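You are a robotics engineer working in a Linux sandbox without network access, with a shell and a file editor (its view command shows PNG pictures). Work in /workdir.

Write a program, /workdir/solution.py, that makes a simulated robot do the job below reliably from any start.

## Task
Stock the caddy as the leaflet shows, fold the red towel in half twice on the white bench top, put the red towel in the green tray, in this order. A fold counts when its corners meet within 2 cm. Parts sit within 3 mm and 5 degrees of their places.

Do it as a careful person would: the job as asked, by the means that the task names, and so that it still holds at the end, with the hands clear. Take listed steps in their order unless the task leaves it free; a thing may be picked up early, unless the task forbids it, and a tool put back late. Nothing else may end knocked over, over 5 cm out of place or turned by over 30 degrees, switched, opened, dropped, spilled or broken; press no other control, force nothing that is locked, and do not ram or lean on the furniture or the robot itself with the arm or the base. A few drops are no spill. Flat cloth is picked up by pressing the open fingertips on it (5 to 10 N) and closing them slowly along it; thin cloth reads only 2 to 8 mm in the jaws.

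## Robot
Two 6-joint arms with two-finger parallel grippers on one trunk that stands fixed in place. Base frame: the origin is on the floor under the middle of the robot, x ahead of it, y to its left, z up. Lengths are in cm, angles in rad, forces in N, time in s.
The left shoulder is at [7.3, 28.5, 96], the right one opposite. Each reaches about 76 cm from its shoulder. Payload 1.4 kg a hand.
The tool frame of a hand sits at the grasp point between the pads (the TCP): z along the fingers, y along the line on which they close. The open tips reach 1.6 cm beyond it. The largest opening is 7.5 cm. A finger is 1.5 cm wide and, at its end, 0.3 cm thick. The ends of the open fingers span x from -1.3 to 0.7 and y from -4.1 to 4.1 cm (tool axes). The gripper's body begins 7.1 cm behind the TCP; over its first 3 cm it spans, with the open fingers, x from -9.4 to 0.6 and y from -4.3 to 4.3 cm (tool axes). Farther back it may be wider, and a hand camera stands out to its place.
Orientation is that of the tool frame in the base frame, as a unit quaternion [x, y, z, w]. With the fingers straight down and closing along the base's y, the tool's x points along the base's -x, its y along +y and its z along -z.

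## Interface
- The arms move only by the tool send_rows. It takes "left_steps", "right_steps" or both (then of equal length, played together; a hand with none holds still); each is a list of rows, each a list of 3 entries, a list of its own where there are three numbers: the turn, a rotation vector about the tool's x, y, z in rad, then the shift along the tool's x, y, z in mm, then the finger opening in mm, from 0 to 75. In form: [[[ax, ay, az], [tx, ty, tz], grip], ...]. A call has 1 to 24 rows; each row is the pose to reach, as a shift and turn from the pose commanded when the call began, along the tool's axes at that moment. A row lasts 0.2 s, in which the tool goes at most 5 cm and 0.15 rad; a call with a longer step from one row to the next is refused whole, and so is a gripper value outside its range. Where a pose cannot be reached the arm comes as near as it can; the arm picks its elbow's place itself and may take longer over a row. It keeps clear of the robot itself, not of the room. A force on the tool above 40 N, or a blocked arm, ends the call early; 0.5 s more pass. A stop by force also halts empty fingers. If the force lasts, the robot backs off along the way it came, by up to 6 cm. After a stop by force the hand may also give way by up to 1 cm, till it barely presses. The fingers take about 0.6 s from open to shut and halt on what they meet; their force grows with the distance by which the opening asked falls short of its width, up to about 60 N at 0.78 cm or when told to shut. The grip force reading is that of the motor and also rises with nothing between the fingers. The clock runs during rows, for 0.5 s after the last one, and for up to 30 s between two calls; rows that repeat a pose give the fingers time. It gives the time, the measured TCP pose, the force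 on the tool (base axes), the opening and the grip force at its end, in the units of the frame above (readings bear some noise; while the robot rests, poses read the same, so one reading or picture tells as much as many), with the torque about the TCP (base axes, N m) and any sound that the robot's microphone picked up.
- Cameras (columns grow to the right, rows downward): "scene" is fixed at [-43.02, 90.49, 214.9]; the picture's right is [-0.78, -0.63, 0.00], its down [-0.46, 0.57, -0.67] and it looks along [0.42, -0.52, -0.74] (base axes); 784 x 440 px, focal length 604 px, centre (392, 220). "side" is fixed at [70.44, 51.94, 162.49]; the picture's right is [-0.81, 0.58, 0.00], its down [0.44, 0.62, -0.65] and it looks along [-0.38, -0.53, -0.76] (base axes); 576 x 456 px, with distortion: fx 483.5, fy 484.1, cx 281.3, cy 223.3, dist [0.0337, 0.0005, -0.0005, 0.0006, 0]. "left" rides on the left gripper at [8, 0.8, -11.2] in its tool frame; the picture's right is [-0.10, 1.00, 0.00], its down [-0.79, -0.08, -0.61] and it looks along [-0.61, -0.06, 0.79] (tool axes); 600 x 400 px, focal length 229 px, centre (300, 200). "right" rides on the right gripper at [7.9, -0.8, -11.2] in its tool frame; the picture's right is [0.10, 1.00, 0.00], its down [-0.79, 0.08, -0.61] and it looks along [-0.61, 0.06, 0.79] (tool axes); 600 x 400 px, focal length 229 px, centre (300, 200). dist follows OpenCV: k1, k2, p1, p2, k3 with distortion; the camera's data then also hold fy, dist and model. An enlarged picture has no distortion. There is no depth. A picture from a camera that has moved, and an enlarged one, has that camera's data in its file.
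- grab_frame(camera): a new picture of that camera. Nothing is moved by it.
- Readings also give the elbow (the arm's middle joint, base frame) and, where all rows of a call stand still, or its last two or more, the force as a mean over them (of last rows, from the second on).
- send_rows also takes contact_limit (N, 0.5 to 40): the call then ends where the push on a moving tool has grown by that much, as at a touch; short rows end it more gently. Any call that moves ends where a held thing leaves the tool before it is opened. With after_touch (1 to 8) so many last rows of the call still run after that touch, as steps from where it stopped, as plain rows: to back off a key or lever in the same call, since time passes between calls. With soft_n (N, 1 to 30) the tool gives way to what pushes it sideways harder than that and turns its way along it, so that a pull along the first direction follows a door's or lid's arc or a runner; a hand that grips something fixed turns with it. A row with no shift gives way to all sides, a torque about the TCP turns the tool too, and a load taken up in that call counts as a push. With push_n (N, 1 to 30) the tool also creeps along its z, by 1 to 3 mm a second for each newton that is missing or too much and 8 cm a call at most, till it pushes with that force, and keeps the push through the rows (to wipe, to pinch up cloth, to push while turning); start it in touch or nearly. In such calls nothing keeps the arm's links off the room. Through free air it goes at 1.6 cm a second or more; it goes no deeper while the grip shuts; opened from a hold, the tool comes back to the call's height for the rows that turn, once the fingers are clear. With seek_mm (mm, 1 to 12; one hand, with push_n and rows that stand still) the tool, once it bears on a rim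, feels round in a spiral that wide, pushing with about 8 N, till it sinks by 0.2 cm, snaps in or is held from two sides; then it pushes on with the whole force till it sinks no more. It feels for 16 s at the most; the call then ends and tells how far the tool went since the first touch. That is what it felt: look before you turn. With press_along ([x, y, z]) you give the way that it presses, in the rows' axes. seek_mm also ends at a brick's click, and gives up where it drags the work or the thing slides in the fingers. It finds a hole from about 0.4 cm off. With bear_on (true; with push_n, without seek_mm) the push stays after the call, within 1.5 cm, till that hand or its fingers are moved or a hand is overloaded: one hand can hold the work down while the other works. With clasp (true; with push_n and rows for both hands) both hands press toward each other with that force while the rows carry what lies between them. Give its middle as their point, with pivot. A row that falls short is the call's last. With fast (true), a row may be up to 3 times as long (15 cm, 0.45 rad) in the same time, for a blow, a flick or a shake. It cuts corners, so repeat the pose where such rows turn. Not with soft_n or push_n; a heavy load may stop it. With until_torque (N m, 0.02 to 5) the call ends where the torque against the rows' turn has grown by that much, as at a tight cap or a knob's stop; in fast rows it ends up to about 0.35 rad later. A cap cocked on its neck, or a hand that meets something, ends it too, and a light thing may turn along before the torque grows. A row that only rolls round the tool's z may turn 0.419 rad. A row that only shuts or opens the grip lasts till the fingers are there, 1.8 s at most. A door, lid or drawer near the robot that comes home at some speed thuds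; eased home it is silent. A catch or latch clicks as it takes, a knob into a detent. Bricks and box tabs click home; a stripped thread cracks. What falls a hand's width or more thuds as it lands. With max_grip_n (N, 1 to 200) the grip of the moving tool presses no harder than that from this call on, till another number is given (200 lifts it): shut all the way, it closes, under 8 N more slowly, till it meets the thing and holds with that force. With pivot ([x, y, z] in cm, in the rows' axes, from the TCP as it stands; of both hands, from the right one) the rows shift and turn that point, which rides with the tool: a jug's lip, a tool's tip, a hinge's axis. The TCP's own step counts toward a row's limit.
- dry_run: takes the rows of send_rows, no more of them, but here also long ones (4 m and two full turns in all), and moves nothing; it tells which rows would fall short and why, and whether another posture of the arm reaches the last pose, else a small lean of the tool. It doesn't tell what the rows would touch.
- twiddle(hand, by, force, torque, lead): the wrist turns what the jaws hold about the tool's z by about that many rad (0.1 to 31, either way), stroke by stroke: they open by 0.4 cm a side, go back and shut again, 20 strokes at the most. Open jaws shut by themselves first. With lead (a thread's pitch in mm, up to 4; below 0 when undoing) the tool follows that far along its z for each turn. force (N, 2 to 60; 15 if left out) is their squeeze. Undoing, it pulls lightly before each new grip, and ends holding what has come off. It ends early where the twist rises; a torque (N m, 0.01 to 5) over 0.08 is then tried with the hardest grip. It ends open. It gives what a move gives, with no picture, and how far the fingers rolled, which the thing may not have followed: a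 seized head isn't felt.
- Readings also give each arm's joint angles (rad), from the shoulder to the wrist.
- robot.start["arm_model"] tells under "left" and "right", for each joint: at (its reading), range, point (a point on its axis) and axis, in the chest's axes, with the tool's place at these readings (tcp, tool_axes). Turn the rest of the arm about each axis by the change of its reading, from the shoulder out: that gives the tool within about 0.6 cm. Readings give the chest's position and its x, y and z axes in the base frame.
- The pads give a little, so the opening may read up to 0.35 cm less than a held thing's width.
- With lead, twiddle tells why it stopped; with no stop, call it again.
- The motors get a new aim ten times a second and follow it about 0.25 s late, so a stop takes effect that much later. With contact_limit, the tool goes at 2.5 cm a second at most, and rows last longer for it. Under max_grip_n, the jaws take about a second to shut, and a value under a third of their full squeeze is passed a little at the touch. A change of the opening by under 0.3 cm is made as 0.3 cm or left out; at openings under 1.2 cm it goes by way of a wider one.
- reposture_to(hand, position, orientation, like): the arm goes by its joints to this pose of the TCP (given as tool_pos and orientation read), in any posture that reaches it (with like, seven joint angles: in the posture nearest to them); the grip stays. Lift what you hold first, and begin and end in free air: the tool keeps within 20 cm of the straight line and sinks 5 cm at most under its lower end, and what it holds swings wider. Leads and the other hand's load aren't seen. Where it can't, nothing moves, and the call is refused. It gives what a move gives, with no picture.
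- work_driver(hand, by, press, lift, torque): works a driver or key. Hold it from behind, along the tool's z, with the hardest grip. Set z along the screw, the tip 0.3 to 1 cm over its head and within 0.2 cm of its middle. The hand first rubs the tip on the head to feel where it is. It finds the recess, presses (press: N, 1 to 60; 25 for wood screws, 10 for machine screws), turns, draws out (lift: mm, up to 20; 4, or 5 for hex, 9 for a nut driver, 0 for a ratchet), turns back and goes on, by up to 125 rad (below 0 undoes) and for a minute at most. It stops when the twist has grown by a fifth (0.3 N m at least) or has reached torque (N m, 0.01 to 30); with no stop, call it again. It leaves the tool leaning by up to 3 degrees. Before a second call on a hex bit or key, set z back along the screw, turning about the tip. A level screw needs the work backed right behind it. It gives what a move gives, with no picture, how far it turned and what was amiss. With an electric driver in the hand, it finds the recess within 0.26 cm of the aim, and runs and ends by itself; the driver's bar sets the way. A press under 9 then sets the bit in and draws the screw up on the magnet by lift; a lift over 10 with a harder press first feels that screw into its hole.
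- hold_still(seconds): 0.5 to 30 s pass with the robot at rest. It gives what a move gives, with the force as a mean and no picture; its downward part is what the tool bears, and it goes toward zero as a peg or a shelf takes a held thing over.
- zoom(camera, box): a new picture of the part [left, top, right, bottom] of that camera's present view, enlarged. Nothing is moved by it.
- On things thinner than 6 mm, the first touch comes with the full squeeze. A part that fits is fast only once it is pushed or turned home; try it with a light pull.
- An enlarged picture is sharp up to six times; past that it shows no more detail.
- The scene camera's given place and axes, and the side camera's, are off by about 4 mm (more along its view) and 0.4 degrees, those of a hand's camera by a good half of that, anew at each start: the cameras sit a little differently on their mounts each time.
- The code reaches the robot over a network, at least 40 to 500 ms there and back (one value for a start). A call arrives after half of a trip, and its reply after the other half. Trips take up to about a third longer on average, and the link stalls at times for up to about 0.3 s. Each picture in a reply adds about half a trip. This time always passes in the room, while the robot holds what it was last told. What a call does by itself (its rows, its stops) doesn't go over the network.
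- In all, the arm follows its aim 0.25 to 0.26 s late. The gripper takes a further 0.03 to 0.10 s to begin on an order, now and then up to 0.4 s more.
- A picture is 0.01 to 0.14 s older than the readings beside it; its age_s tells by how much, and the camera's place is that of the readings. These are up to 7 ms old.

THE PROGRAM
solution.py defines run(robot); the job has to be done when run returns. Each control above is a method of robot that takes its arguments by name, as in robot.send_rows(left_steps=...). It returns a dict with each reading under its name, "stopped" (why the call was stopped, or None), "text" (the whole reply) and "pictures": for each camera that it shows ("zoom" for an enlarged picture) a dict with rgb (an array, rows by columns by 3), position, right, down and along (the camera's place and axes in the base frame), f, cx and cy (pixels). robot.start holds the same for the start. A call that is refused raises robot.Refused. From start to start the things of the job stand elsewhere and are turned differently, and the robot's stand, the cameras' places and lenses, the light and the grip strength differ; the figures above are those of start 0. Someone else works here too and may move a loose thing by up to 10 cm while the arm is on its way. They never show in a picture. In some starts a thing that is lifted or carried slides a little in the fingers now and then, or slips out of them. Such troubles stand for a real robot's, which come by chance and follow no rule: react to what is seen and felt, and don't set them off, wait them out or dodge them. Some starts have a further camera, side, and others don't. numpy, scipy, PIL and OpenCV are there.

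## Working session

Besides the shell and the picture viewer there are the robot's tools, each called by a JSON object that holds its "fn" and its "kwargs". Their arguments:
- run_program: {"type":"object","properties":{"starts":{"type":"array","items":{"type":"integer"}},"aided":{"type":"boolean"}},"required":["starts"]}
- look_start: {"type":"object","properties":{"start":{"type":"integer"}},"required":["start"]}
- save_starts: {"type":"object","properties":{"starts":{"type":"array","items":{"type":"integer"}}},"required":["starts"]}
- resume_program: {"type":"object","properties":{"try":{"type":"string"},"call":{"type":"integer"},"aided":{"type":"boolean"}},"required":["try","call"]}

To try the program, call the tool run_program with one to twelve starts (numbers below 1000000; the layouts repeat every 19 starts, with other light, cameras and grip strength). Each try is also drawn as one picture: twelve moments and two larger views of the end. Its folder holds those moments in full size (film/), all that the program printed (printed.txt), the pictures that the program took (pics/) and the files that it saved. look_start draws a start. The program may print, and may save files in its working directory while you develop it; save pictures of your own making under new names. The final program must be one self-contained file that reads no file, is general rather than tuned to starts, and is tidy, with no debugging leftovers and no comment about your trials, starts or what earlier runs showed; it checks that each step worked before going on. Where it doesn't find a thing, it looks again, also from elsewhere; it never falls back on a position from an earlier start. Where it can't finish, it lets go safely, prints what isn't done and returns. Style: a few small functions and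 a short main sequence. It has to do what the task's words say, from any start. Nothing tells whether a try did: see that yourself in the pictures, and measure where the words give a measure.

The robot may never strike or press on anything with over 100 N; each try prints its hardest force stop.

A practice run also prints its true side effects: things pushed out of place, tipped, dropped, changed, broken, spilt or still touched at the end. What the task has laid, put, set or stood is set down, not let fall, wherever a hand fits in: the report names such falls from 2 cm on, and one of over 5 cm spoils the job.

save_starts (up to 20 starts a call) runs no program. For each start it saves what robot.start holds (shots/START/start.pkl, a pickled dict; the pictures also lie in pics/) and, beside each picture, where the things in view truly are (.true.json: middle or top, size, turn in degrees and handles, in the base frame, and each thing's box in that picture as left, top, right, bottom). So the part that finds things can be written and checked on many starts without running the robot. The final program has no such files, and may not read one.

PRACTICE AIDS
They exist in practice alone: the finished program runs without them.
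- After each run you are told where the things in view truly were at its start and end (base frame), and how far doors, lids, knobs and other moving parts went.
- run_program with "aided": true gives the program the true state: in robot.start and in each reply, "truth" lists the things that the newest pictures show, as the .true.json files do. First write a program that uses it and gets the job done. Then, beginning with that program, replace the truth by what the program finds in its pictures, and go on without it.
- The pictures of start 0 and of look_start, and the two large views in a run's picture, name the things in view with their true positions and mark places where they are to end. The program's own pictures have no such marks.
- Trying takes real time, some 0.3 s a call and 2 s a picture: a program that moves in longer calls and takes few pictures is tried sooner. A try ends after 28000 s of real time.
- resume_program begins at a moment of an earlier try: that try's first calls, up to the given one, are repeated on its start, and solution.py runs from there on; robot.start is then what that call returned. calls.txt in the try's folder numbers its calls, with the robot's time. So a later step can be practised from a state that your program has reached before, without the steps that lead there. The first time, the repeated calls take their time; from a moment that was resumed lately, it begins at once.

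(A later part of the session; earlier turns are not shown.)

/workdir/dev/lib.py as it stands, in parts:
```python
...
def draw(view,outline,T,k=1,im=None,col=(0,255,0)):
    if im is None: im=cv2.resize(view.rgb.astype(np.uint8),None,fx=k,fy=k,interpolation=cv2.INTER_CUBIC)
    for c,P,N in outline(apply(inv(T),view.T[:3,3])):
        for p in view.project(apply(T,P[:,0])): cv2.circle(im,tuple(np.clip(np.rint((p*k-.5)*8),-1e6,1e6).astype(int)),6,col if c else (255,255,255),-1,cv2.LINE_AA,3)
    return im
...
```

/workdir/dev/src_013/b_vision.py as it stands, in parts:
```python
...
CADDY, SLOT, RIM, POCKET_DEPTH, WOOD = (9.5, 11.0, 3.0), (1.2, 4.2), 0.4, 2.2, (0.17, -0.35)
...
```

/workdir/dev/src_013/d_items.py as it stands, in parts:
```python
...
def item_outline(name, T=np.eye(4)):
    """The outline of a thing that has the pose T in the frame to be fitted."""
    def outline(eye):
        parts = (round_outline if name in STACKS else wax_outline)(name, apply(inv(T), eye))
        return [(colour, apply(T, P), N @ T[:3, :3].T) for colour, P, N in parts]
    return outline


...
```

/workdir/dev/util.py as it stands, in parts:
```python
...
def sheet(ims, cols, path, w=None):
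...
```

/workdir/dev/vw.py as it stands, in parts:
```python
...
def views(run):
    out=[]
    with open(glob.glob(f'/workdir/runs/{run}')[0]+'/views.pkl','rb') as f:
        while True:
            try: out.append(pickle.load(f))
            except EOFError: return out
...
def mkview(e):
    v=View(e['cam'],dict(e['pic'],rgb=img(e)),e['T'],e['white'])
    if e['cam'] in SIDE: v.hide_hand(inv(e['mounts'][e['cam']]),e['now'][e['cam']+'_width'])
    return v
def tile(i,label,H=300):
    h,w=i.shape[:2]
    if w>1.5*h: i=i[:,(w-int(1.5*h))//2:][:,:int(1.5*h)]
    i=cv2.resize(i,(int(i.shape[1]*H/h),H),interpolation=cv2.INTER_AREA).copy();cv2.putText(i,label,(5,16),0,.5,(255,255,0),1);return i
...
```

```bash
cd /workdir/runs; for d in 014_*; do echo == $d; sed -n '/STOCKED\|FAILED/,$p' $d/log.txt | awk '/> spread/{n++} n==1' | grep "SBS\|aim\|pinched\|STOP\|FAIL\|<spread\|SEE" | cut -d']' -f2- | sed 's/stopped in //; s/; the commanded.*//' | cut -c1-150; done
```

```text
== 014_start57
 SBS [ 36.7   2.4 -28.9  -8. ] [ 37.2 -14.6  39.8   8. ]
   aim [ 1.06 -0.17] [1.05 1.05]
   pinched w 0.39 0.37 36.3 3.1 77.7 | 50.3 1.8 74.3 | 61.1 -6.5 77.4 | 35.8 -16.4 76.3 0.35 79.5 tips [36.3  2.7 76. ] [ 36.9 -15.   76. ]
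 STOP row 14 (right hand): the held thing left the tool
 <spread w 2.99 2.99 23.1 13.9 76.7 | 50.7 20.6 77.3 | 44.0 -5.3 74.3 | 45.3 21.7 78.1 0.4 78.1 tips [21.9 14.6 96.3] [ 22.1 -21.4  96.4]
 SEE area 471 [26.87 31.94] yaw 15.6 [41.66  6.94] True flat False far [2.95 1.46] [13.15  3.48]
== 014_start59
 SBS [ 48.   23.4 -50.    0. ] [42.4  4.7 26.8  0. ]
   aim [ 0.57 -0.65] [1.36 0.74]
   pinched w 0.38 0.34 46.6 24.1 77.1 | 59.8 18.9 74.4 | 67.6 5.6 76.9 | 40.5 3.5 75.2 0.36 79.3 tips [46.8 23.4 75.9] [42.2  4.6 75.5]
 <spread w 3.01 3.04 31.5 32.2 71.9 | 59.6 33.9 74.7 | 59.6 -7.8 74.3 | 32.4 -7.6 72.0 0.93 75.0 tips [34.1 29.6 96.2] [34.3 -6.5 96.6]
 SEE area 1103 [28.68 41.04] yaw -90.0 [45.76 13.37] True flat True far [-0.42 -0.04] [-1.45  0.98]
   aim -14.57 -14.48
 STOP row 7 (left hand): the held thing left the tool
   pinched w 0.38 0.38 32.5 33.5 74.1 | 58.7 34.0 74.7 | 58.5 -7.7 74.3 | 32.8 -8.0 73.3 0.91 77.4 tips [45.2 32.1 76. ] [45.5 -4.8 75.6]
 SEE area 558 [14.35 41.52] yaw 89.5 [44.62 14.71] True flat False far [-0.03  0.11] [-1.44  0.35]
 FAIL fold_strip [73.  5.] is out of the right hand's reach
 SEE area 451 [14.82 40.04] yaw -34.4 [62.48 -2.19] True flat False far [ 31.76 -21.44] [2.81 0.98]
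== 014_start60
 SBS [30.9  6.7 -3.7 -8. ] [39.2 -8.9 50.   8. ]
   aim [0.66 0.06] [0.5  1.43]
   pinched w 0.5 0.25 29.5 7.2 76.7 | 43.1 11.6 74.4 | 55.0 11.0 77.0 | 39.0 -10.6 77.2 0.33 79.7 tips [30.1  7.  76.1] [39.4 -9.6 76. ]
 <spread w 3.01 3.0 28.0 20.7 74.6 | 52.1 24.5 74.5 | 55.6 -17.0 74.3 | 26.6 -18.8 74.5 0.94 76.7 tips [26.1 18.8 96.3] [ 25.8 -16.8  96.5]
 SEE area 1097 [30.05 41.78] yaw -87.8 [40.29  3.58] True flat False far [-0.64  0.3 ] [-0.06  0.41]
== 014_start61
 SBS [ 34.4   6.7 -22.7  -8. ] [ 37.  -10.8  49.1   8. ]
   aim [ 1.11 -0.32] [0.81 1.06]
 STOP row 4 (right hand): the held thing left the tool
 FAIL spread the fingers hold no cloth
 SEE area 434 [24.22 26.92] yaw 12.7 [46.33  2.14] True flat False far [6.12 2.22] [-2.69 -5.11]
== 014_start63
 SBS [ 32.1  12.8 -18.4  -8. ] [35.3 -3.5 50.   8. ]
   aim [1.09 0.14] [0.8  1.14]
 FAIL spread the fingers hold no cloth
 SEE area 417 [22.06 26.68] yaw 13.9 [44.21  8.12] True flat False far [4.84 2.94] [-4.18 -6.88]
== 014_start64
 SBS [26.9 10.2 -9.9 -8. ] [32.9 -5.1 50.   8. ]
   aim [ 1.23 -0.31] [0.5  1.39]
   pinched w 0.49 0.3 25.4 10.4 77.1 | 39.6 13.6 74.3 | 52.3 10.3 77.1 | 32.5 -8.1 76.4 0.34 79.5 tips [26.7 10.  76.3] [33.4 -6.5 76. ]
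 <spread w 2.96 3.0 23.6 26.4 74.3 | 48.9 29.5 74.7 | 51.8 -10.8 77.6 | 23.0 -13.0 75.0 0.91 77.7 tips [22.4 23.9 96.5] [ 22.  -11.1  96.2]
 SEE area 1103 [31.22 40.5 ] yaw -85.7 [37.17  8.75] False flat False far [0.17 0.26] [2.31 0.48]
== 014_start65
 SBS [38.2 -3.6 -5.9 -8. ] [ 44.  -17.8  50.    8. ]
   aim [ 1.04 -0.35] [0.46 1.12]
   pinched w 0.29 0.19 37.0 -3.3 75.6 | 51.3 0.6 74.4 | 64.1 -3.4 76.8 | 42.9 -19.7 75.9 0.34 80.0 tips [37.8 -3.6 75.6] [ 43.7 -18.5  75.8]
 STOP row 3 (right hand): the held thing left the tool
 <spread w 3.05 3.0 26.7 18.0 75.6 | 53.7 23.9 75.0 | 52.3 -3.3 77.8 | 39.4 21.9 74.3 0.37 78.8 tips [25.2 18.8 96.5] [ 25.2 -16.8  96.3]
 SEE area 429 [22.04 34.91] yaw -40.9 [47.   15.55] True flat False far [ 4.98 -3.91] [2.09 0.72]
== 014_start66
 SBS [ 46.7   7.  -27.1  -8. ] [47.3 -9.8 41.1  8. ]
   aim [ 0.86 -0.4 ] [0.94 0.9 ]
 STOP row 4 (right hand): the held thing left the tool
 FAIL spread the fingers hold no cloth
 SEE area 426 [23.38 27.32] yaw 3.1 [58.69  1.44] True flat False far [5.72 1.82] [-0.45 -1.84]
== 014_start69
 SBS [ 38.   19.3 -49.3   0. ] [32.6  1.3 26.4  0. ]
   aim [ 0.46 -0.61] [1.02 0.87]
   pinched w 0.38 0.41 36.7 20.0 77.2 | 50.2 14.8 74.5 | 57.7 1.9 77.0 | 31.0 0.1 76.0 0.35 79.6 tips [37.  19.3 76. ] [32.   0.9 75.9]
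 <spread w 2.95 3.0 30.2 26.5 74.7 | 59.1 28.2 74.9 | 58.9 -13.4 74.3 | 30.6 -12.9 74.3 0.95 75.2 tips [29.  24.8 96.2] [ 29.5 -10.9  96.3]
 SEE area 1116 [29.94 40.94] yaw 89.6 [45.35  7.97] False flat True far [-0.35  0.13] [-1.12  1.17]
   aim -14.62 -14.37
 STOP row 7 (right hand): the held thing left the tool
   pinched w 0.36 0.36 32.6 28.0 74.6 | 58.8 28.0 74.9 | 57.8 -13.6 74.3 | 31.9 -13.7 74.3 0.92 77.3 tips [45.2 26.3 75.9] [ 44.9 -10.8  75.7]
 SEE area 574 [14.72 41.69] yaw 88.5 [39.91 10.68] True flat False far [0.11 0.15] [-1.17  0.91]
 SEE area 463 [15.82 40.09] yaw -24.6 [57.04 -6.15] True flat False far [ 33.84 -15.2 ] [-0.42 -2.91]
== 014_start71
 SBS [ 40.5  16.5 -33.3  -8. ] [39.7 -0.6 36.4  8. ]
   aim [ 1.09 -0.39] [0.86 1.08]
 STOP row 4 (right hand): the held thing left the tool
 FAIL spread the fingers hold no cloth
 SEE area 442 [24.11 27.19] yaw -0.4 [51.59  9.87] True flat False far [4.77 2.2 ] [ 0.32 -1.22]
== 014_start72
 SBS [ 45.    8.8 -41.1  -8. ] [41.7 -8.3 29.1  8. ]
   aim [ 0.64 -0.61] [1.31 0.78]
   pinched w 0.37 0.34 44.6 10.0 77.1 | 58.2 5.4 74.5 | 66.7 -5.6 76.9 | 40.2 -9.2 76.5 0.36 79.6 tips [44.3  9.2 75.7] [41.6 -8.4 76.1]
 STOP row 16 (right hand): the held thing left the tool
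 <spread w 3.04 3.01 31.2 13.9 75.8 | 56.0 16.0 75.4 | 57.3 -3.8 76.3 | 58.0 22.2 77.5 0.36 78.2 tips [30.5 14.8 96.2] [ 30.7 -20.9  96.3]
 SEE area 444 [22.97 35.87] yaw -30.7 [52.22 14.24] True flat False far [8.02 3.81] [7.1  4.64]
== 014_start75
 SBS [ 23.6   9.7   2.7 -16. ] [27.9 -3.4 40.4 16. ]
   aim [0.56 0.6 ] [0.73 1.21]
 FAIL spread the fingers hold no cloth
 SEE area 371 [20.42 27.18] yaw 4.2 [36.28  7.59] True flat False far [12.79 -3.87] [-3.95 -8.48]
```

```bash
cd /workdir/dev; ls; ls src_013; grep -n "def spread" -A42 e8.py | cut -c1-220 | head -70
```

```text
build.sh
cal.pkl
cols.py
e1.py
e2.py
e3.py
e4.py
e5.py
e6.py
e6d.py
e7.py
e8.py
e9.py
fit0.py
fit1.py
fr.py
hand.py
kin0.py
lib.py
mock.py
p1.py
p2.py
p3.py
p4.py
p5.py
prof.py
prof2.py
prof3.py
prof4.py
q1.py
q10.py
q2.py
q3.py
q4.py
q5.py
q6.py
q7.py
q8.py
q9.py
s1.py
s2.py
s3.py
show.py
sol_e5.py
sol_e6.py
sol_e7.py
src_013
t1.py
t2.py
t3.py
t4.py
t5.py
t6.py
t7.py
t8.py
tab.py
util.py
vw.py
wall.py
wr.py
x0.py
xlog.py
a_geometry.py
b_vision.py
c_rig.py
d_items.py
e_survey.py
f_plan.py
g_stock.py
i_cloth.py
19:def spread_of(C): return max(norm((a-b)[:2]) for a in C for b in C)
20-def rel(C): return ' '.join('(%.1f %.1f %.1f)'%(*(c-C.mean(0))[:2],c[2]-74) for c in C)
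21-def x_spread(rig,B,var,C,first):
22-    yc=B[1]-1;x0=max(B[0]-33,27);Y={'left':-45,'right':45}
23-    def both(x,z,w,lean=0): return {h:fingertips(h,(x,yc+SIDE[h]*w/2),z,Y[h],SIDE[h]*lean) for h in SIDE}
24-    def run_(L,speed=11): return rig.move({h:[l[h] for l in L] for h in SIDE},speed)
25-    m=np.array(apply(rig.off,rig.tw['centre']));sp={}
26-    for h,k,ins in (('left',0,1.0),('right',3,1.6 if first else 1.0)):
27-        d=unit((m-C[k])[:2]);sp[h]=(C[k][:2]+ins*d,np.clip(heading(d),-50,50))
28-    y0=[v[1] for v in sp.values()];sp=side_by_side(rig,sp);rig.say('yaws',np.round(y0),np.round([v[1] for v in sp.values()]),norm(sp['left'][0]-sp['right'][0]))
29-    hover(rig,sp,3.8);report(rig,'over',SIDE if first else ())
30-    ok=pinch(rig,sp);report(rig,'pinched')
31-    if not ok: let_go(rig,SIDE);return overview(rig,'start')
32-    (a,ya),(b,yb)=sp.values();u=unit(a-b);w=max(27,norm(a-b)-2);c=np.array([max((a+b)[0]/2,x0+6),yc]);yaw=dict(left=ya,right=yb)
33-    run_([{h:fingertips(h,sp[h][0]+SIDE[h]*u*(w-norm(a-b))/6,8,yaw[h]) for h in SIDE},{h:fingertips(h,c+SIDE[h]*u*w/2,17,yaw[h]) for h in SIDE},both(x0+8,31,max(33,w))])
34-    for k in range(7):
35-        a=norm(tips(rig,'left')-tips(rig,'right'));run_([both(x0+8,31,a+1.4)],5);b=norm(tips(rig,'left')-tips(rig,'right'))
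36-        if b-a<.7 or b>38.2: break
37-    w=b-var['slack'];run_([both(x0+8,31,w-.7)],5);report(rig,'hang1',('side',))
38-    xt=min(B[0]+2,66);xe=max(24,min(B[0]-34,xt-36))
39-    run_([both(xt+2,30.5,w)]);run_([both(xt-4,26,w),both(xe+20,20,w),both(xe+10,9.5,w),both(xe+3.5,3,w),both(xe,1,w)]);report(rig,'laid1')
40-    let_go(rig,SIDE,3,(-1.5,0));return overview(rig,'flat1')
41-def is_flat(rig,C): return min(norm((C[0]-C[1])),norm((C[2]-C[3])))>26 and norm((C[1]-C[2])[:2])>40.5 and rig.tw['lies_open']>.85
42-def x_fold1(rig,B,var,C):
43-    yc=B[1]+2.5;xB=max(B[0]-33,29.5)
44-    def both(x,z,w,lean=0): return {h:fingertips(h,(x,yc+SIDE[h]*w/2),z,-90*SIDE[h],SIDE[h]*lean) for h in SIDE}
45-    def run_(L,speed=11): return rig.move({h:[l[h] for l in L] for h in SIDE},speed)
46-    u=unit((C[1]-C[2])[:2]);v=np.array([u[1],-u[0]])
47-    E={'left':C[1,:2]-14.6*v,'right':C[2,:2]-14.6*v}
48-    G={h:(E[h]-SIDE[h]*u*1.8+var['sh']*v,heading(-SIDE[h]*u)) for h in SIDE};w=norm(E['left']-E['right'])-3.6
49-    hover(rig,G,4.5);pinch(rig,G);report(rig,'lift2')
50-    xm=(E['left'][0]+E['right'][0])/2;run_([both(xm,8,w),both(xm,17,w)],8);report(rig,'hang2')
51-    run_([both(xB+1+d,z,w,l) for d,z,l in lay_path(13,30)],9);report(rig,'fold1 held')
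52-    let_go(rig,SIDE,4.5,(-4,0))
53-    C=overview(rig,'fold1',(xB+7,yc),zoom=True);rig.say('F1',(C[1]-C[0]).round(1),(C[2]-C[3]).round(1))
54-    if var['drag']:
55-        e={'left':(C[1]-C[0])[0],'right':(C[2]-C[3])[0]};K={'left':C[1,:2],'right':C[2,:2]}
56-        P={h:K[h]-SIDE[h]*u*3-v*(3.5 if e[h]<0 else 8) for h in SIDE}
57-        hover(rig,{h:(P[h],-45*SIDE[h]) for h in SIDE},0.8);press(rig,{h:fingertips(h,P[h],.8,-45*SIDE[h]) for h in SIDE},var['drag']);report(rig,'pressed')
58-        rig.send({h:[shifted(rig.read(h),[-f*(e[h]+.3*np.sign(e[h])),0,0]) for f in np.linspace(0,1,5)] for h in SIDE});report(rig,'dragged')
59-        rig.move({h:[shifted(rig.at(h),UP*5)] for h in SIDE},7)
60-        C=overview(rig,'fold1b',(xB+7,yc));rig.say('F1b',var['drag'],(C[1]-C[0]).round(1),(C[2]-C[3]).round(1))
61-    return C
```

```bash
cd /workdir/dev; grep -n "def side_by_side" -A14 src_013/i_cloth.py; cd ../runs; for d in 013_* 012_*; do echo $d $(grep -m2 "yaws\|pinched" $d/log.txt | cut -d']' -f2- | sed 's/|.*//' | cut -c1-75 | tr '\n' ' ') $(grep -c "left the tool" $d/log.txt) $(grep -m1 "flat1" $d/log.txt | sed 's/.*| //' | cut -c1-30); done
```

```text
80:def side_by_side(rig, spots):
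81-    """The two hands' spots, with the yaws turned toward each other no more than leaves room between the hands."""
82-    across = unit(spots["left"][0] - spots["right"][0])
83-    common = heading(across) - 90
84-    for share in np.arange(1, -0.35, -0.15):
85-        new = {hand: (xy, common + share * ((yaw - common + 180) % 360 - 180)) for hand, (xy, yaw) in spots.items()}
86-        if not rig.would_meet({hand: fingertips(hand, xy - 1.2 * SIDE[hand] * across, 3, yaw) for hand, (xy, yaw) in new.items()}):
87-            break
88-    return new
89-
90-
91-def astride(hand, edge, inward, lean, opening, depth, lift):
92-    """The tool pose that leans toward an edge of cloth, with its lower fingertip that deep under the edge."""
93-    across = np.r_[inward * np.cos(np.radians(lean)), np.sin(np.radians(lean))]
94-    middle = np.r_[edge + inward * depth, lift] + across * (opening / 2 + 0.3)
013_start38 yaws [-26. 50.] [-5. 14.] 17.03509866090267 pinched w 0.43 0.49 35.3 2.8 76.1 0 25.1 -23.6 74.3 0.92 76.7 tips
013_start40 yaws [-48. 37.] [-43. 29.] 19.17116110195619 pinched w 0.41 0.33 46.1 24.3 76.6 0 32.8 -7.8 69.9 0.82 76.6 tips
013_start41 yaws [-2. 50.] [ 3. 47.] 18.18068855870222 pinched w 0.42 0.31 29.6 6.5 76.9 0 26.9 -17.9 74.6 0.98 75.7 tips
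013_start42 yaws [-20. 50.] [-7. 32.] 17.68479643978311 pinched w 0.37 0.31 32.7 6.7 76.6 0 26.6 -19.0 74.3 0.95 76.9 tips
013_start44 yaws [-18. 50.] [-4. 33.] 16.922071735586822 pinched w 0.42 0.33 30.7 12.2 77.3 0 24.9 -14.5 74.3 0.97 75.4 tips
013_start45 yaws [-10. 50.] [14. 29.] 17.747834529936895 pinched w 0.65 0.4 26.6 9.4 76.0 0 24.6 -14.6 74.3 0.93 76.9 tips
013_start46 yaws [-4. 50.] [ 8. 38.] 15.801703127679957 pinched w 0.49 0.3 37.0 -3.3 76.8 0 27.3 -20.3 74.8 0.97 75.1 tips
013_start47 yaws [-26. 50.] [-13. 29.] 17.119863345778203 pinched w 0.55 0.34 45.1 7.3 76.1 0 29.5 -13.6 74.8 0.95 77.0 tips
013_start50 yaws [-47. 38.] [-38. 22.] 18.643330295282073 pinched w 0.43 0.39 36.3 19.4 76.9 1 29.6 -13.4 74.7 0.96 75.2 tips
013_start52 yaws [-33. 48.] [-14. 18.] 16.984637215543557 pinched w 0.54 0.3 39.0 16.6 76.2 0 29.2 -14.3 74.6 0.96 75.2 tips
013_start53 yaws [-41. 39.] [-22. 9.] 17.225478079142178 pinched w 0.62 0.43 43.7 8.9 77.2 1 29.9 -23.8 74.3 0.9 77.0 tips
013_start56 yaws [ 0. 50.] [27. 10.] 13.786703591938963 pinched w 0.0 0.0 22.3 8.9 74.3 0
012_start19 pinched w 0.0 0.0 30.4 -2.0 74.3 pinched w 0.0 0.0 30.4 -2.0 74.3 0
012_start21 pinched w 0.61 0.32 46.0 23.5 76.4 pinched w 0.41 0.48 34.8 31.1 77.3 1 35.8 -6.8 74.3 0.89 77.5 tips
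012_start22 0
012_start23 0
012_start25 0
012_start26 pinched w 0.39 0.42 26.5 9.6 75.4 NOTE left proached as far as the arm can: row 1 (row 1: the arm would mee 0 23.9 -4.5 75.5 0.68 77.8 tips
012_start27 pinched w 0.35 0.3 37.6 -3.8 76.6 0 26.9 -16.9 74.5 0.95 75.7 tips
012_start28 pinched w 0.79 0.0 60.2 6.8 74.3 pinched w 0.81 0.0 59.4 7.2 74.3 1 67.6 25.1 74.3 0.3 80.3 tips
012_start31 pinched w 0.41 0.29 36.9 19.3 77.2 0 31.4 -11.4 74.6 0.97 75.4 tips
012_start33 0
012_start34 pinched w 0.59 0.23 43.4 8.4 76.2 pinched w 0.47 0.38 31.8 17.6 77.4 3 33.9 -21.8 75.0 0.96 77.0 tips
012_start37 0
```

```bash
cd /workdir/dev; cat vw.py | head -30; grep -h "target\|nip\|F1\|F2" ../runs/014_*/log.txt | cut -c1-200; python3 vw.py 014_start59,014_start69,014_start60,014_start63 "tag=='fold_strip' and cam=='right'" 4 260
```

```text
from lib import *
import sys
def views(run):
    out=[]
    with open(glob.glob(f'/workdir/runs/{run}')[0]+'/views.pkl','rb') as f:
        while True:
            try: out.append(pickle.load(f))
            except EOFError: return out
def img(e): return cv2.imdecode(e['png'],1)
def mkview(e):
    v=View(e['cam'],dict(e['pic'],rgb=img(e)),e['T'],e['white'])
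    if e['cam'] in SIDE: v.hide_hand(inv(e['mounts'][e['cam']]),e['now'][e['cam']+'_width'])
    return v
def tile(i,label,H=300):
    h,w=i.shape[:2]
    if w>1.5*h: i=i[:,(w-int(1.5*h))//2:][:,:int(1.5*h)]
    i=cv2.resize(i,(int(i.shape[1]*H/h),H),interpolation=cv2.INTER_AREA).copy();cv2.putText(i,label,(5,16),0,.5,(255,255,0),1);return i
if __name__=='__main__':
    ims=[]
    for run in sys.argv[1].split(','):
        for e in views(run):
            n,tag,cam=e['n'],e['tag'],e['cam'];name=e['extra'].get('name')
            if eval(sys.argv[2]): ims.append(tile(img(e),f"{run.split('t')[-1]}:{n} {cam} {tag}",int(sys.argv[4]) if len(sys.argv)>4 else 260))
    sheet(ims,int(sys.argv[3]) if len(sys.argv)>3 else 4,'/workdir/v/a.png');print(len(ims))
[608 1005 p130] F1 [0.7 0.  0.9] [1.2 0.2 0. ]
[616 1015 p133]   nip [46.28 -6.17] [0.06 1.  ] rel [-5.04  0.11]
[624 1032 p133]   nipped w 7.47 0.73 50.9 34.5 74.3 | 51.6 34.4 75.2 | 51.6 -3.6 75.8 | 49.2 -4.3 74.3 0.48 77.2 tips [47.  -1.9 74.4]
[637 1085 p135]   target [ 27.13 -20.9 ] [-1.   -0.09] [54.06 -9.32] [ 0. -1.]
[583 1019 p81] F1 [ 1.6 -0.4  0. ] [ 0.8 -0.2  0.3]
[590 1029 p84]   nip [ 38.52 -16.5 ] [0.1  0.99] rel [-5.02  0.61]
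[599 1052 p84]   nipped w 7.48 0.83 43.2 24.2 74.3 | 44.8 23.8 74.3 | 44.2 -13.4 75.4 | 43.5 -12.9 74.8 0.48 77.2 tips [ 39.3 -11.9  74.4]
[610 1093 p86]   target [ 28.78 -23.09] [-1.   -0.02] [ 54.87 -19.77] [-0.96 -0.28]
[625 1145 p88] F2 35.1 back (-15.6 6.8 0.3) (-14.4 8.0 0.3) (14.3 -5.7 8.3) (15.7 -9.2 7.8) dT [ 29.96 -14.82]
[546 992 p93] F1 [ 1.2 -0.3  1. ] [1.3 0.1 0. ]
[551 1000 p96]   nip [ 38.4  -10.69] [0.09 1.  ] rel [-5.26  0.38]
[559 1021 p96]   nipped w 7.46 0.83 43.2 30.0 74.3 | 44.4 29.7 75.4 | 43.7 -7.8 74.3 | 41.9 -8.5 74.3 0.48 76.9 tips [38.9 -6.2 74.3]
[570 1060 p98]   target [ 29.33 -22.01] [-1.   -0.06] [ 55.45 -20.28] [-0.99 -0.14]
[583 1106 p102] F2 37.2 pin (-15.4 10.3 0.3) (-14.5 11.0 1.4) (15.8 -10.0 3.7) (14.0 -11.3 0.4) dT [ 29.83 -21.39]
[501 802 p80] F1 [ 0.8 -0.2  1. ] [ 1.2  0.4 -0.1]
[506 811 p83]   nip [ 40.8  -10.31] [0.09 1.  ] rel [-5.25  0.19]
[514 830 p83]   nipped w 7.46 0.72 46.4 30.5 74.3 | 47.1 30.3 75.3 | 46.0 -7.7 74.8 | 44.6 -8.3 74.5 0.48 77.1 tips [41.3 -5.9 74.3]
[525 874 p85]   target [ 28.26 -22.3 ] [-1.   -0.05] [ 54.51 -19.45] [ 0. -1.]
[534 912 p87] F2 37.4 back (-16.6 8.7 0.3) (-16.1 9.2 1.3) (17.5 -6.9 3.5) (15.2 -11.0 2.2) dT [ 32.65 -17.82]
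[473 901 p84] F1 [ 0.7 -0.4  0.9] [ 1.4 -0.   0.2]
[478 909 p87]   nip [ 41.84 -11.75] [0.05 1.  ] rel [-5.27  0.31]
[485 930 p87]   nipped w 7.5 0.78 46.6 29.3 74.3 | 47.3 28.7 75.2 | 47.7 -8.7 75.3 | 46.7 -7.7 74.8 0.48 77.0 tips [42.8 -7.1 74.5]
[496 970 p89]   target [ 28.39 -23.26] [-1.   -0.07] [ 54.52 -17.52] [ 0. -1.]
[504 1006 p91] F2 37.3 plain (-16.2 9.3 0.3) (-15.5 9.8 1.2) (16.5 -8.6 9.0) (15.3 -10.4 8.1) dT [ 31.75 -19.08]
18
```

View /workdir/v/a.png

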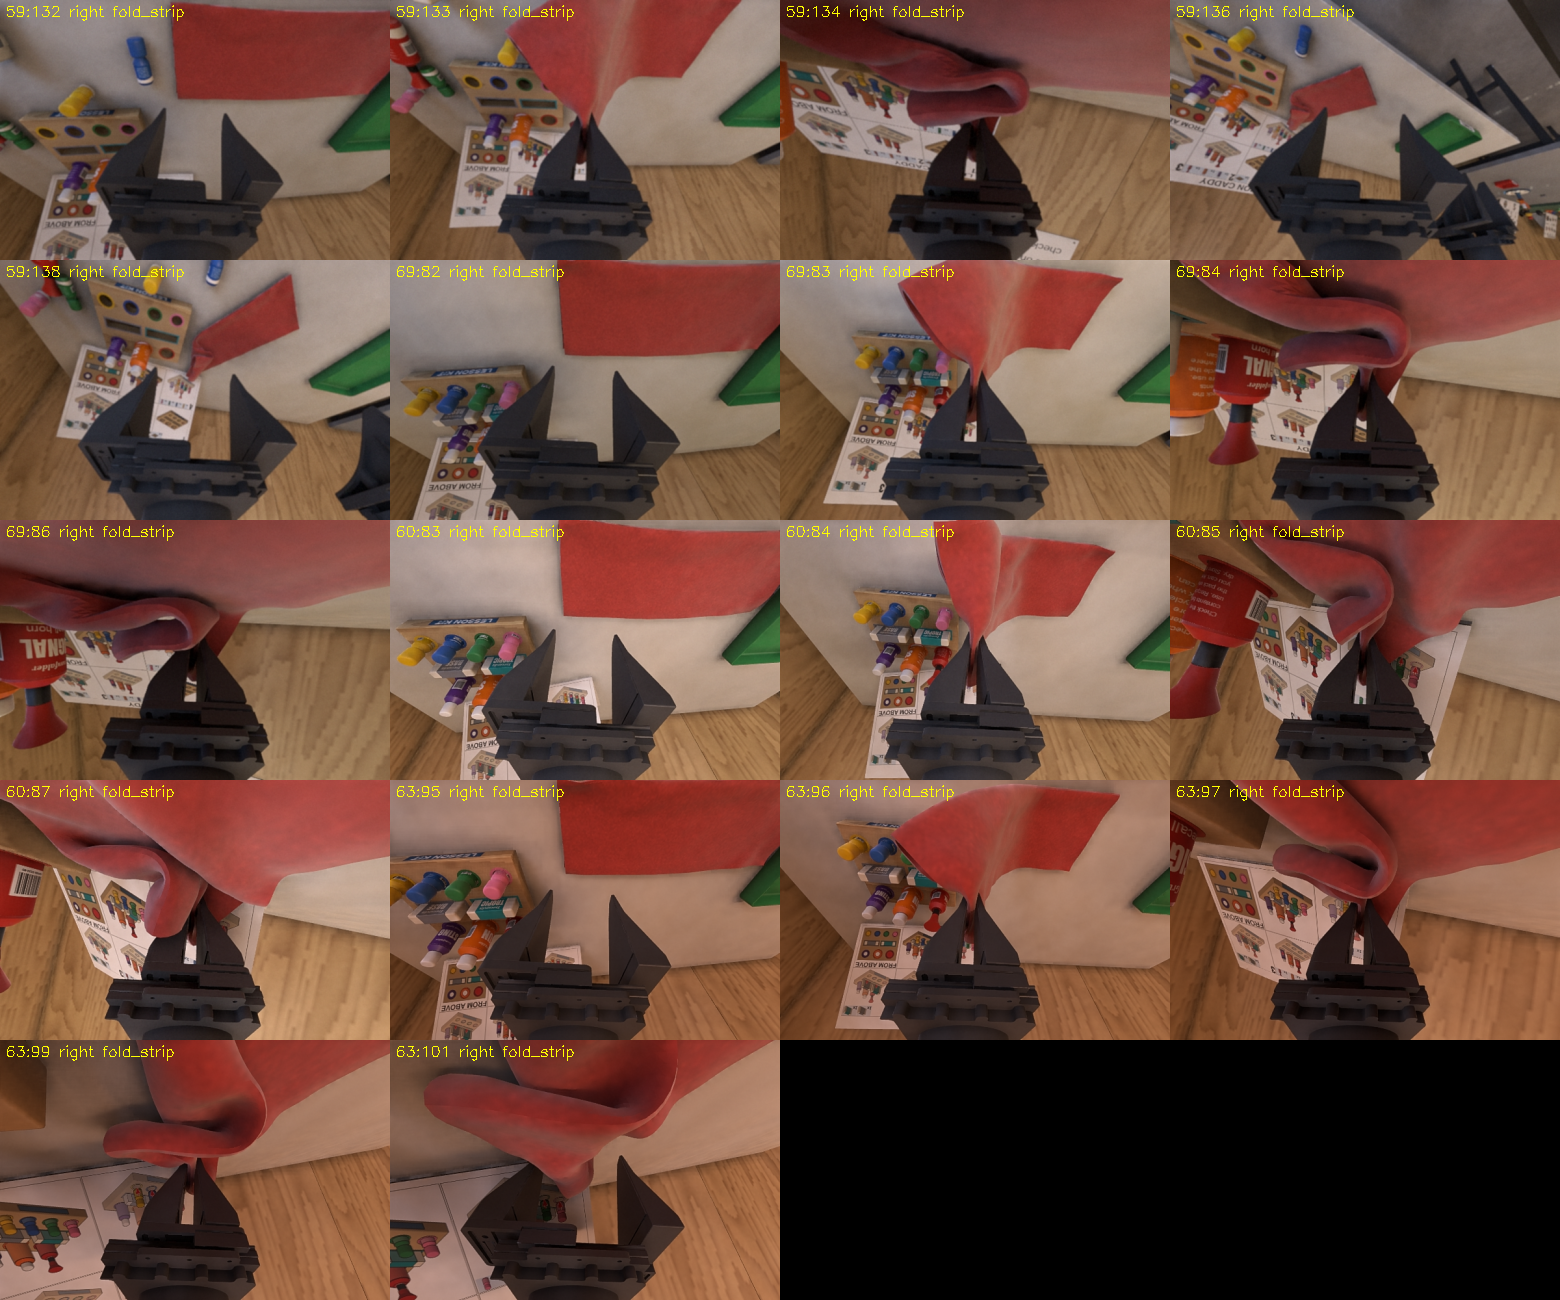

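```bash
cd /workdir/runs; for s in 59 64; do echo == $s; sed -n '/take horn/,/FAILED/p' 014_start$s/log.txt | cut -d']' -f2- | cut -c1-230 | head -24; done
```

```text
== 59
 take horn True 3.89 40.1 moved [-0.02 -0.26] tilt 56
   sight horn foot [-18.16   6.69  17.98] dheld [0. 0. 0.] 0.0 err [ 2.56 -1.04  4.95] tilt 24.9 24
   sight NO CADDY
 REFIND
 BLOCKED sight rise travel
   sight horn foot [-18.52   6.97  17.79] dheld [0. 0. 0.] 0.0 err [ 3.01 -1.27  4.79] tilt 26.4 28
   sight NO CADDY
 REFIND
 BLOCKED sight rise travel
   sight horn foot [-18.69   7.26  17.53] dheld [0. 0. 0.] 0.0 err [ 3.26 -1.36  4.62] tilt 26.5 30
   sight NO CADDY
 REFIND
 BLOCKED sight rise travel
   sight horn foot [-20.69   7.9   17.61] dheld [0. 0. 0.] 0.0 err [ 3.49 -1.37  4.69] tilt 22.4 31
   sight NO CADDY
 REFIND
 BLOCKED sight rise travel
   sight horn foot [-20.82   7.92  17.29] dheld [0. 0. 0.] 0.0 err [ 3.66 -1.54  4.56] tilt 22.4 33
   sight NO CADDY
 REFIND
 BLOCKED sight rise travel
 PUTBACK horn
 BLOCKED sight put_back g
 survey {'horn': [47.7, -42.7], 'teal': [39.3, -48.0], 'yellow': [49.4, -22.8], 'blue': [46.0, -4.8], 'green': [58.7, -41.9], 'pink': [61.9, -48.5], 'grey': [39.2, -31.7]}
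== 64
 take horn True 4.07 35.9 moved [ 0.04 -0.29] tilt 22
   sight horn foot [-8.77 -6.15 17.04] dheld [ 0.01  0.   -0.01] 0.1 err [-0.02 -0.24 -0.02] tilt 3.7 7
   sight horn foot [-0.11 -0.1   1.85] dheld [0.18 0.12 0.11] 0.4 err [-0.14 -0.3  -0.1 ] tilt 0.3 5
   lower False horn 7 [0.12 0.02 0.55] [-0.02  0.02 -0.26] [-0.03 -0.05 -0.28] [-0.03 -0.04 -0.31] [ 0.1  -0.05 -0.35] true (array([ 0.2 ,  0.4 , -0.05]), 5)
   sight horn foot [-0.09  0.07  2.19] dheld [0.16 0.14 0.1 ] 0.5 err [-0.17 -0.24 -0.16] tilt 0.2 5
   lower False horn 7 [-0.12 -0.02  0.19] [ 0.15  0.1  -0.2 ] [ 0.18 -0.06 -0.24] [ 0.17  0.05 -0.28] [ 0.24  0.21 -0.29] true (array([ 0.4 ,  0.4 , -0.05]), 5)
   sight horn foot [0.12 0.12 2.54] dheld [-0.02  0.06  0.24] 0.5 err [-0.03 -0.19 -0.21] tilt 1.1 3
   lower False horn 7 [-0.03  0.07  0.54] [ 0.07  0.02 -0.19] [ 0.1   0.09 -0.23] [ 0.12 -0.1  -0.28] [ 0.28  0.11 -0.31] true (array([ 0.3 ,  0.3 , -0.05]), 3)
   sight horn foot [ 0.02 -0.07  2.53] dheld [-0.02  0.13  0.29] 0.3 err [-0.05 -0.24 -0.22] tilt 0.4 3
   lower False horn 7 [-0.08  0.01  0.28] [ 0.12  0.09 -0.14] [ 0.15 -0.07 -0.26] [ 0.17  0.06 -0.28] [ 0.21  0.1  -0.32] true (array([ 0.2 ,  0.2 , -0.05]), 3)
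   sight horn foot [ 0.03 -0.28  2.6 ] dheld [ 0.14 -0.03  0.04] 0.4 err [-0.14 -0.3   0.05] tilt 0.9 3
   lower False horn 7 [0.17 0.14 0.58] [-0.06  0.08 -0.11] [-0.07  0.11 -0.14] [-0.01  0.04 -0.19] [ 0.4   0.07 -0.2 ] true (array([ 0.4 ,  0.4 , -0.05]), 3)
 PUTBACK horn
 survey {'horn': [28.2, -31.7], 'teal': [43.6, -46.6], 'yellow': [34.2, -31.1], 'blue': [33.3, -36.7], 'green': [42.9, -10.5], 'pink': [38.3, -56.4], 'grey': [29.6, -45.1]}
 take horn True 4.07 37.5 moved [ 0.07 -0.23] tilt 22
   sight horn foot [-9.17 -5.75 16.74] dheld [-0.    0.19  0.17] 0.4 err [-0.08 -0.19 -0.22] tilt 3.5 5
   sight horn foot [-0.12 -0.02  1.8 ] dheld [0.08 0.11 0.27] 0.4 err [-0.04 -0.1  -0.25] tilt 0.8 3
   lower False horn 7 [0.05 0.08 0.61] [ 0.02 -0.05  0.02] [ 0.28  0.08 -0.31] [ 0.3  -0.15 -0.37] [ 0.34  0.06 -0.38] true (array([ 0.3 ,  0.2 , -0.05]), 4)
   sight horn foot [ 0.1  -0.08  2.6 ] dheld [0.11 0.22 0.25] 0.3 err [-0.07 -0.28 -0.25] tilt 0.6 3
   lower False horn 7 [0.08 0.14 0.23] [ 0.05 -0.   -0.05] [ 0.1  -0.09 -0.37] [ 0.09  0.12 -0.33] [ 0.22  0.21 -0.34] true (array([ 0.3 ,  0.2 , -0.05]), 3)
   sight horn foot [0.45 0.09 2.78] dheld [0.09 0.08 0.24] 0.2 err [-0.06 -0.16 -0.27] tilt 1.1 3
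   lower False horn 7 [ 0.   -0.05  0.33] [ 0.03  0.   -0.11] [ 0.05 -0.04 -0.3 ] [ 0.07 -0.03 -0.37] [ 0.17  0.02 -0.37] true (array([ 0.2 ,  0.2 , -0.05]), 3)
   sight horn foot [0.09 0.04 2.57] dheld [0.05 0.13 0.27] 0.3 err [-0.05 -0.18 -0.28] tilt 0.4 3
   lower False horn 7 [0.18 0.18 0.41] [ 0.01 -0.07 -0.27] [ 0.04 -0.04 -0.34] [ 0.03 -0.02 -0.37] [ 0.34  0.11 -0.39] true (array([ 0.3 ,  0.2 , -0.05]), 3)
```

```bash
cd /workdir/dev; cat lib.py | head -40; python3 - <<'E'
from vw import *
V=[e for e in views('014_start64') if e['extra'].get('name')=='horn']
print([(e['n'],e['tag']) for e in V][:14])
e=[e for e in V if e['tag']=='sight'][1]
print([t for t in e['truth'] if 'horn' in t['name']])
E
```

```text
import glob
from util import load,truth,sheet,pic,pickle,Image,json
for _f in sorted(glob.glob('/workdir/src/[a-y]_*.py')): exec(compile(open(_f).read(),_f,'exec'))
np.set_printoptions(precision=2,suppress=True,linewidth=170)
def camT(c): return pose(c['position'],Rotation.from_matrix(np.stack([c['right'],c['down'],c['along']],1)).as_matrix())
def bench_of(s): return np.array([t for t in truth(s) if t['name']=='white bench top'][0]['top'])
def draw(view,outline,T,k=1,im=None,col=(0,255,0)):
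    if im is None: im=cv2.resize(view.rgb.astype(np.uint8),None,fx=k,fy=k,interpolation=cv2.INTER_CUBIC)
    for c,P,N in outline(apply(inv(T),view.T[:3,3])):
        for p in view.project(apply(T,P[:,0])): cv2.circle(im,tuple(np.clip(np.rint((p*k-.5)*8),-1e6,1e6).astype(int)),6,col if c else (255,255,255),-1,cv2.LINE_AA,3)
    return im
ORDER=['horn','lotion','spray','teal','grey','pink','green','blue','yellow']
def true_items(s):
    """true start places by colour name (union over the cameras' lists)"""
    best=max((truth(s,c) for c in ('scene','side','right','left')),key=lambda T:sum(t['name'].split()[-1] in('horn','bottle','can','block','stick') for t in T))
    T=[t for t in best if t['name'].split()[-1] in('horn','bottle','can','block','stick')]
    assert len(T)==9,s
    return {n:standing(t['centre'],t['yaw']+90) for n,t in zip(ORDER,T)}
def rd(r,h): return pose(r[h+'_tool_pos'],Rotation.from_quat(r[h+'_orientation']).as_matrix())
class FakeRobot:
    def __init__(s,start): s.start=start
def bounds(name,T,m=0): return hull(name,T,m,-m)
[(24, 'take'), (25, 'take'), (26, 'sight'), (27, 'sight'), (28, 'sight'), (29, 'sight'), (30, 'sight'), (31, 'sight'), (35, 'take'), (36, 'take'), (37, 'sight'), (38, 'sight'), (39, 'sight'), (40, 'sight')]
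[{'name': 'signal horn', 'centre': [54.3, -23.3, 85.2], 'size': [4.0, 4.0, 12.5], 'yaw': -64.0, 'tilt': 5, 'foot_top_z': [78.8, 91.7]}]
```

```bash
cd /workdir/dev; cat > q11.py <<'E'
from vw import *
ims=[]
for run,ns in (('014_start64',(24,25,26,27,29)),('014_start57',None)):
    V=views(run)
    if ns is None: ns=[e['n'] for e in V if e['extra'].get('name')=='horn' and e['tag']=='sight'][-1:]
    for n in ns:
        e=V[n];v=mkview(e);T=e['at']['right']@e['extra']['item'] if 'item' in e['extra'] else e['extra']['things']['horn']
        im=draw(v,item_outline('horn'),T);ims.append(tile(im,f'{run} {n}',480))
sheet(ims,3,'/workdir/v/a.png')
E
python3 q11.py
```

```text
(no output)
```

View /workdir/v/a.png

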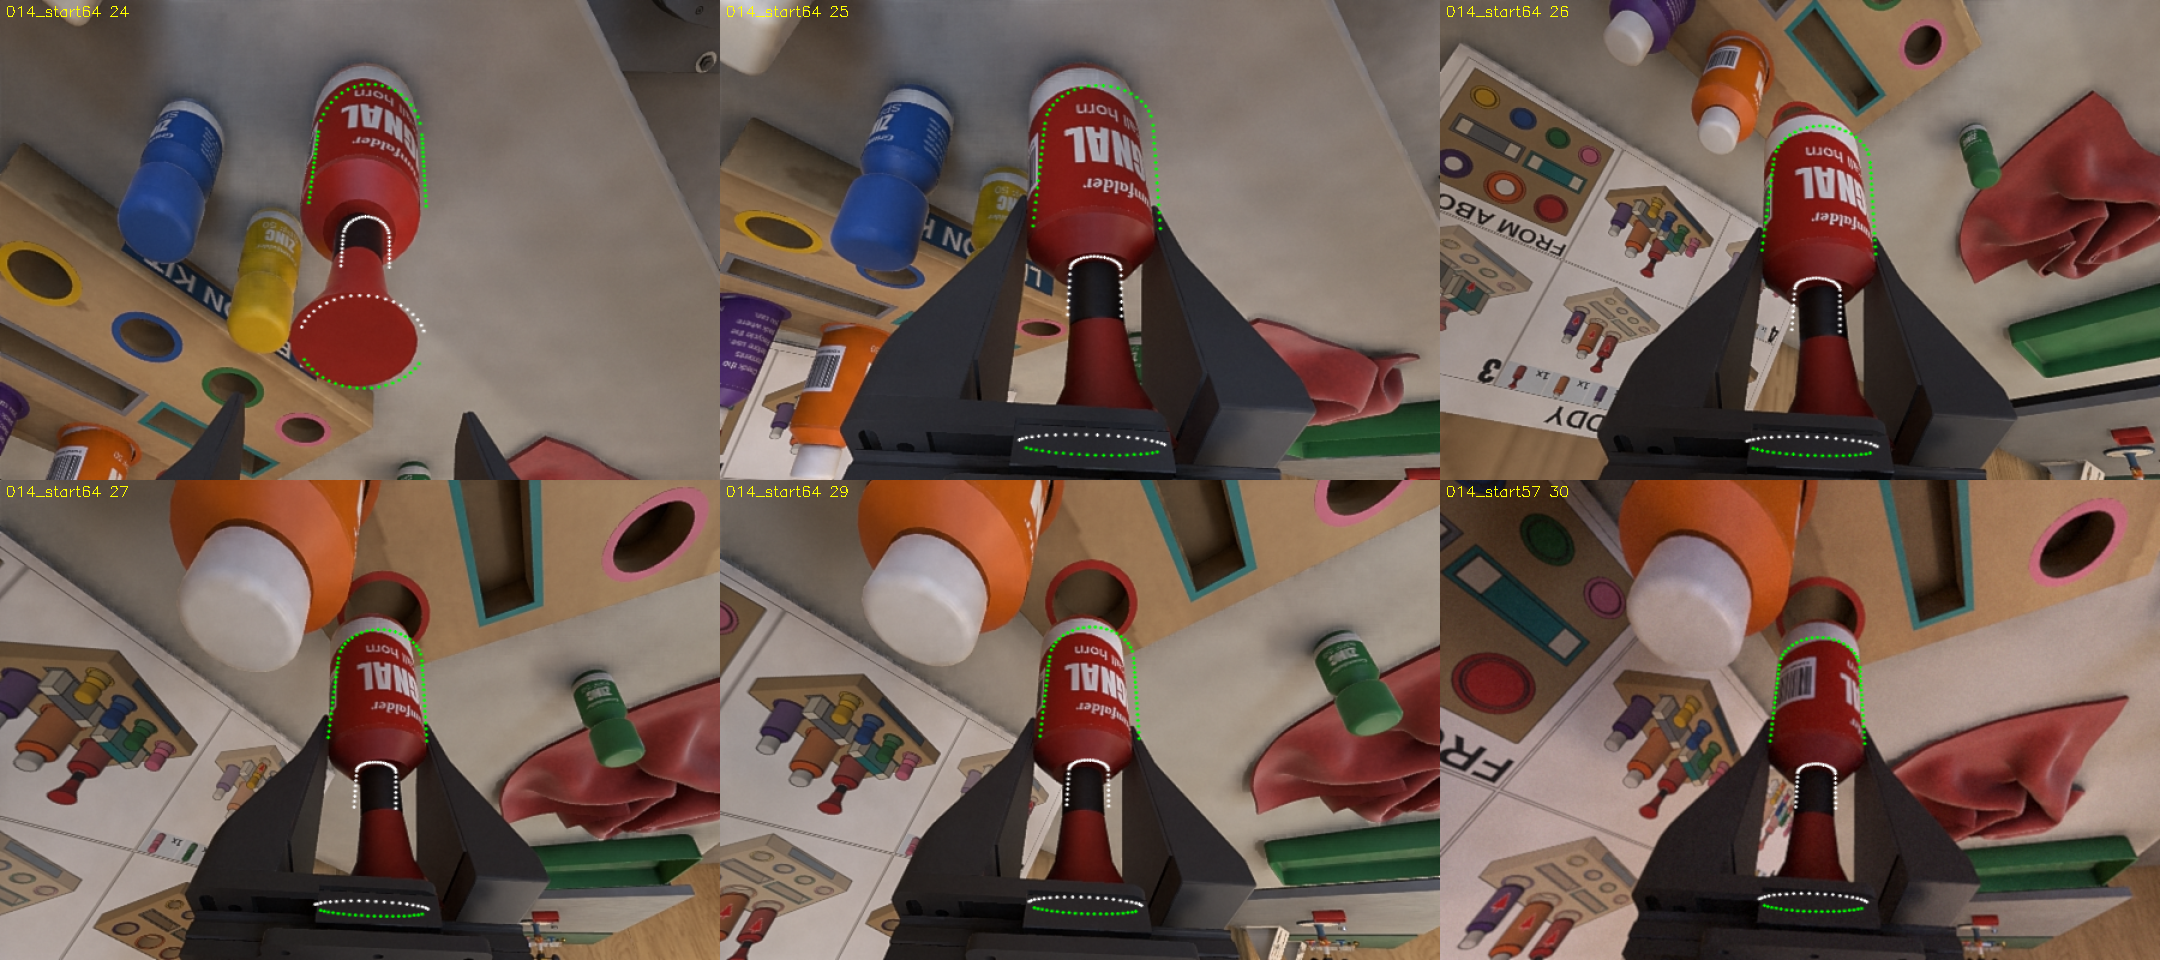

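```bash
cd /workdir/runs; for d in 012_* 013_* 014_*; do s=${d##*start}; echo $d L$((s%19)) $(grep -m1 "take horn True" $d/log.txt | sed 's/.*True//; s/moved.*tilt/t/') '|' $(sed -n '/take horn True/,$p' $d/log.txt | grep -m1 -B1 "lower.*horn" | cut -d']' -f2- | sed 's/sight horn.*err//; s/horn \([0-9]*\) .*/\1/' | tr '\n' ' ' | cut -c1-80) '|' $(grep -c "lower False horn" $d/log.txt) $(grep -c "NO CADDY" $d/log.txt); done; echo; for n in spray lotion grey teal yellow blue green pink; do echo $n $(cat 01[234]_*/log.txt | grep "lower .* $n" | awk '{print $5 $7}' | sort | uniq -c | tr '\n' ' '); done
```

```text
012_start19 L0 4.03 35.1 t 22 | [-0.04 -0.43 -0.01] tilt 0.2 3 lower True 6 | 0 0
012_start21 L2 3.91 40.4 t 56 | [-0.03 0.11 -0.04] tilt 0.3 1 lower False 7 | 6 0
012_start22 L3 | | 0 0
012_start23 L4 | | 0 0
012_start25 L6 3.91 37.6 t 21 | [ 0.17 -0.05 -0.05] tilt 0.6 0 lower True 7 | 0 0
012_start26 L7 3.93 34.7 t 22 | [ 0.15 -0.17 0.09] tilt 0.2 2 lower True 7 | 0 0
012_start27 L8 3.94 36.7 t 23 | [-0.05 -0.17 -0.16] tilt 0.5 5 lower False 7 | 6 0
012_start28 L9 3.92 37.7 t 49 | [ 0.04 0.07 -0.1 ] tilt 0.2 1 lower True 8 | 0 0
012_start31 L12 3.91 35.7 t 49 | [ 0.02 0.1 -0.1 ] tilt 0.6 0 lower False 7 | 1 0
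012_start33 L14 | | 0 0
012_start34 L15 3.91 36.0 t 49 | [ 0.06 0.07 -0.08] tilt 1.0 1 lower False 7 | 2 0
012_start37 L18 | | 0 0
013_start38 L0 3.94 36.7 t 21 | [ 0.04 -0.12 0.02] tilt 1.7 3 lower True 6 | 0 0
013_start40 L2 3.89 40.2 t 56 | [-0.07 0.17 -0.11] tilt 1.5 1 lower False 7 | 1 0
013_start41 L3 3.96 38.3 t 29 | [ 0. -0.12 -0.15] tilt 1.2 4 lower False 7 | 5 0
013_start42 L4 3.94 40.3 t 28 | BLOCKED sight lower_in g lower False 5 | 3 2
013_start44 L6 3.96 36.4 t 22 | [ 0.19 -0.11 -0.33] tilt 0.2 2 lower True 6 | 0 0
013_start45 L7 4.07 38.3 t 22 | [ 0.15 -0.29 -0.17] tilt 0.5 5 lower True 7 | 0 0
013_start46 L8 3.99 37.7 t 22 | [ 0.06 -0.13 -0.18] tilt 0.6 3 lower False 7 | 11 0
013_start47 L9 3.92 36.7 t 49 | [0.09 0.14 0.01] tilt 0.7 4 lower True 8 | 0 0
013_start50 L12 3.91 35.7 t 49 | [ 0. 0.1 -0.09] tilt 0.1 0 lower True 8 | 0 0
013_start52 L14 3.89 36.2 t 49 | [ 0.09 0.11 -0.02] tilt 0.4 0 lower True 6 | 0 0
013_start53 L15 3.9 35.9 t 42 | [ 0.13 0.05 -0.08] tilt 0.2 0 lower True 8 | 0 0
013_start56 L18 3.92 33.4 t 22 | [ 0.14 -0.08 -0.02] tilt 0.3 0 lower True 6 | 0 0
014_start57 L0 3.91 35.2 t 22 | [ 0.15 -0.12 -0.23] tilt 0.1 2 lower True 6 | 0 0
014_start59 L2 3.89 40.1 t 56 | | 0 5
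014_start60 L3 3.91 35.1 t 29 | [0.07 0.14 0.05] tilt 0.2 1 lower False 7 | 1 0
014_start61 L4 4.0 39.9 t 22 | [ 0.13 -0.15 0.09] tilt 0.7 1 lower True 5 | 0 0
014_start63 L6 4.06 36.5 t 22 | [ 0.09 -0.24 -0.25] tilt 0.9 5 lower False 7 | 5 0
014_start64 L7 4.07 35.9 t 22 | [-0.14 -0.3 -0.1 ] tilt 0.3 5 lower False 7 | 20 0
014_start65 L8 4.01 37.6 t 22 | [ 0.08 -0.05 -0.06] tilt 1.1 5 lower False 7 | 5 0
014_start66 L9 3.91 33.2 t 49 | [-0.08 0.21 -0.02] tilt 0.3 4 lower True 6 | 0 0
014_start69 L12 3.91 36.1 t 49 | [ 0.1 0.09 -0.1 ] tilt 1.7 2 lower True 6 | 0 0
014_start71 L14 3.9 35.9 t 49 | [ 0.14 0.13 -0.03] tilt 0.3 0 lower True 7 | 0 0
014_start72 L15 3.91 35.1 t 42 | [ 0.06 0.05 -0.16] tilt 0.6 1 lower True 7 | 0 0
014_start75 L18 3.9 39.3 t 21 | [ 0.16 -0.11 0.05] tilt 0.3 0 lower True 7 | 0 0

spray 3 False7 14 True6 14 True7 4 True8
lotion 19 False7 11 True6 18 True7 3 True8
grey 1 False7 14 True6 13 True7 1 True8
teal 1 False5 1 False6 1 False7 2 True5 10 True6 16 True7
yellow 25 False7 20 True6 8 True7
blue 11 False7 17 True6 10 True7
green 3 False7 10 True6 17 True7
pink 15 False7 10 True6 17 True7
```

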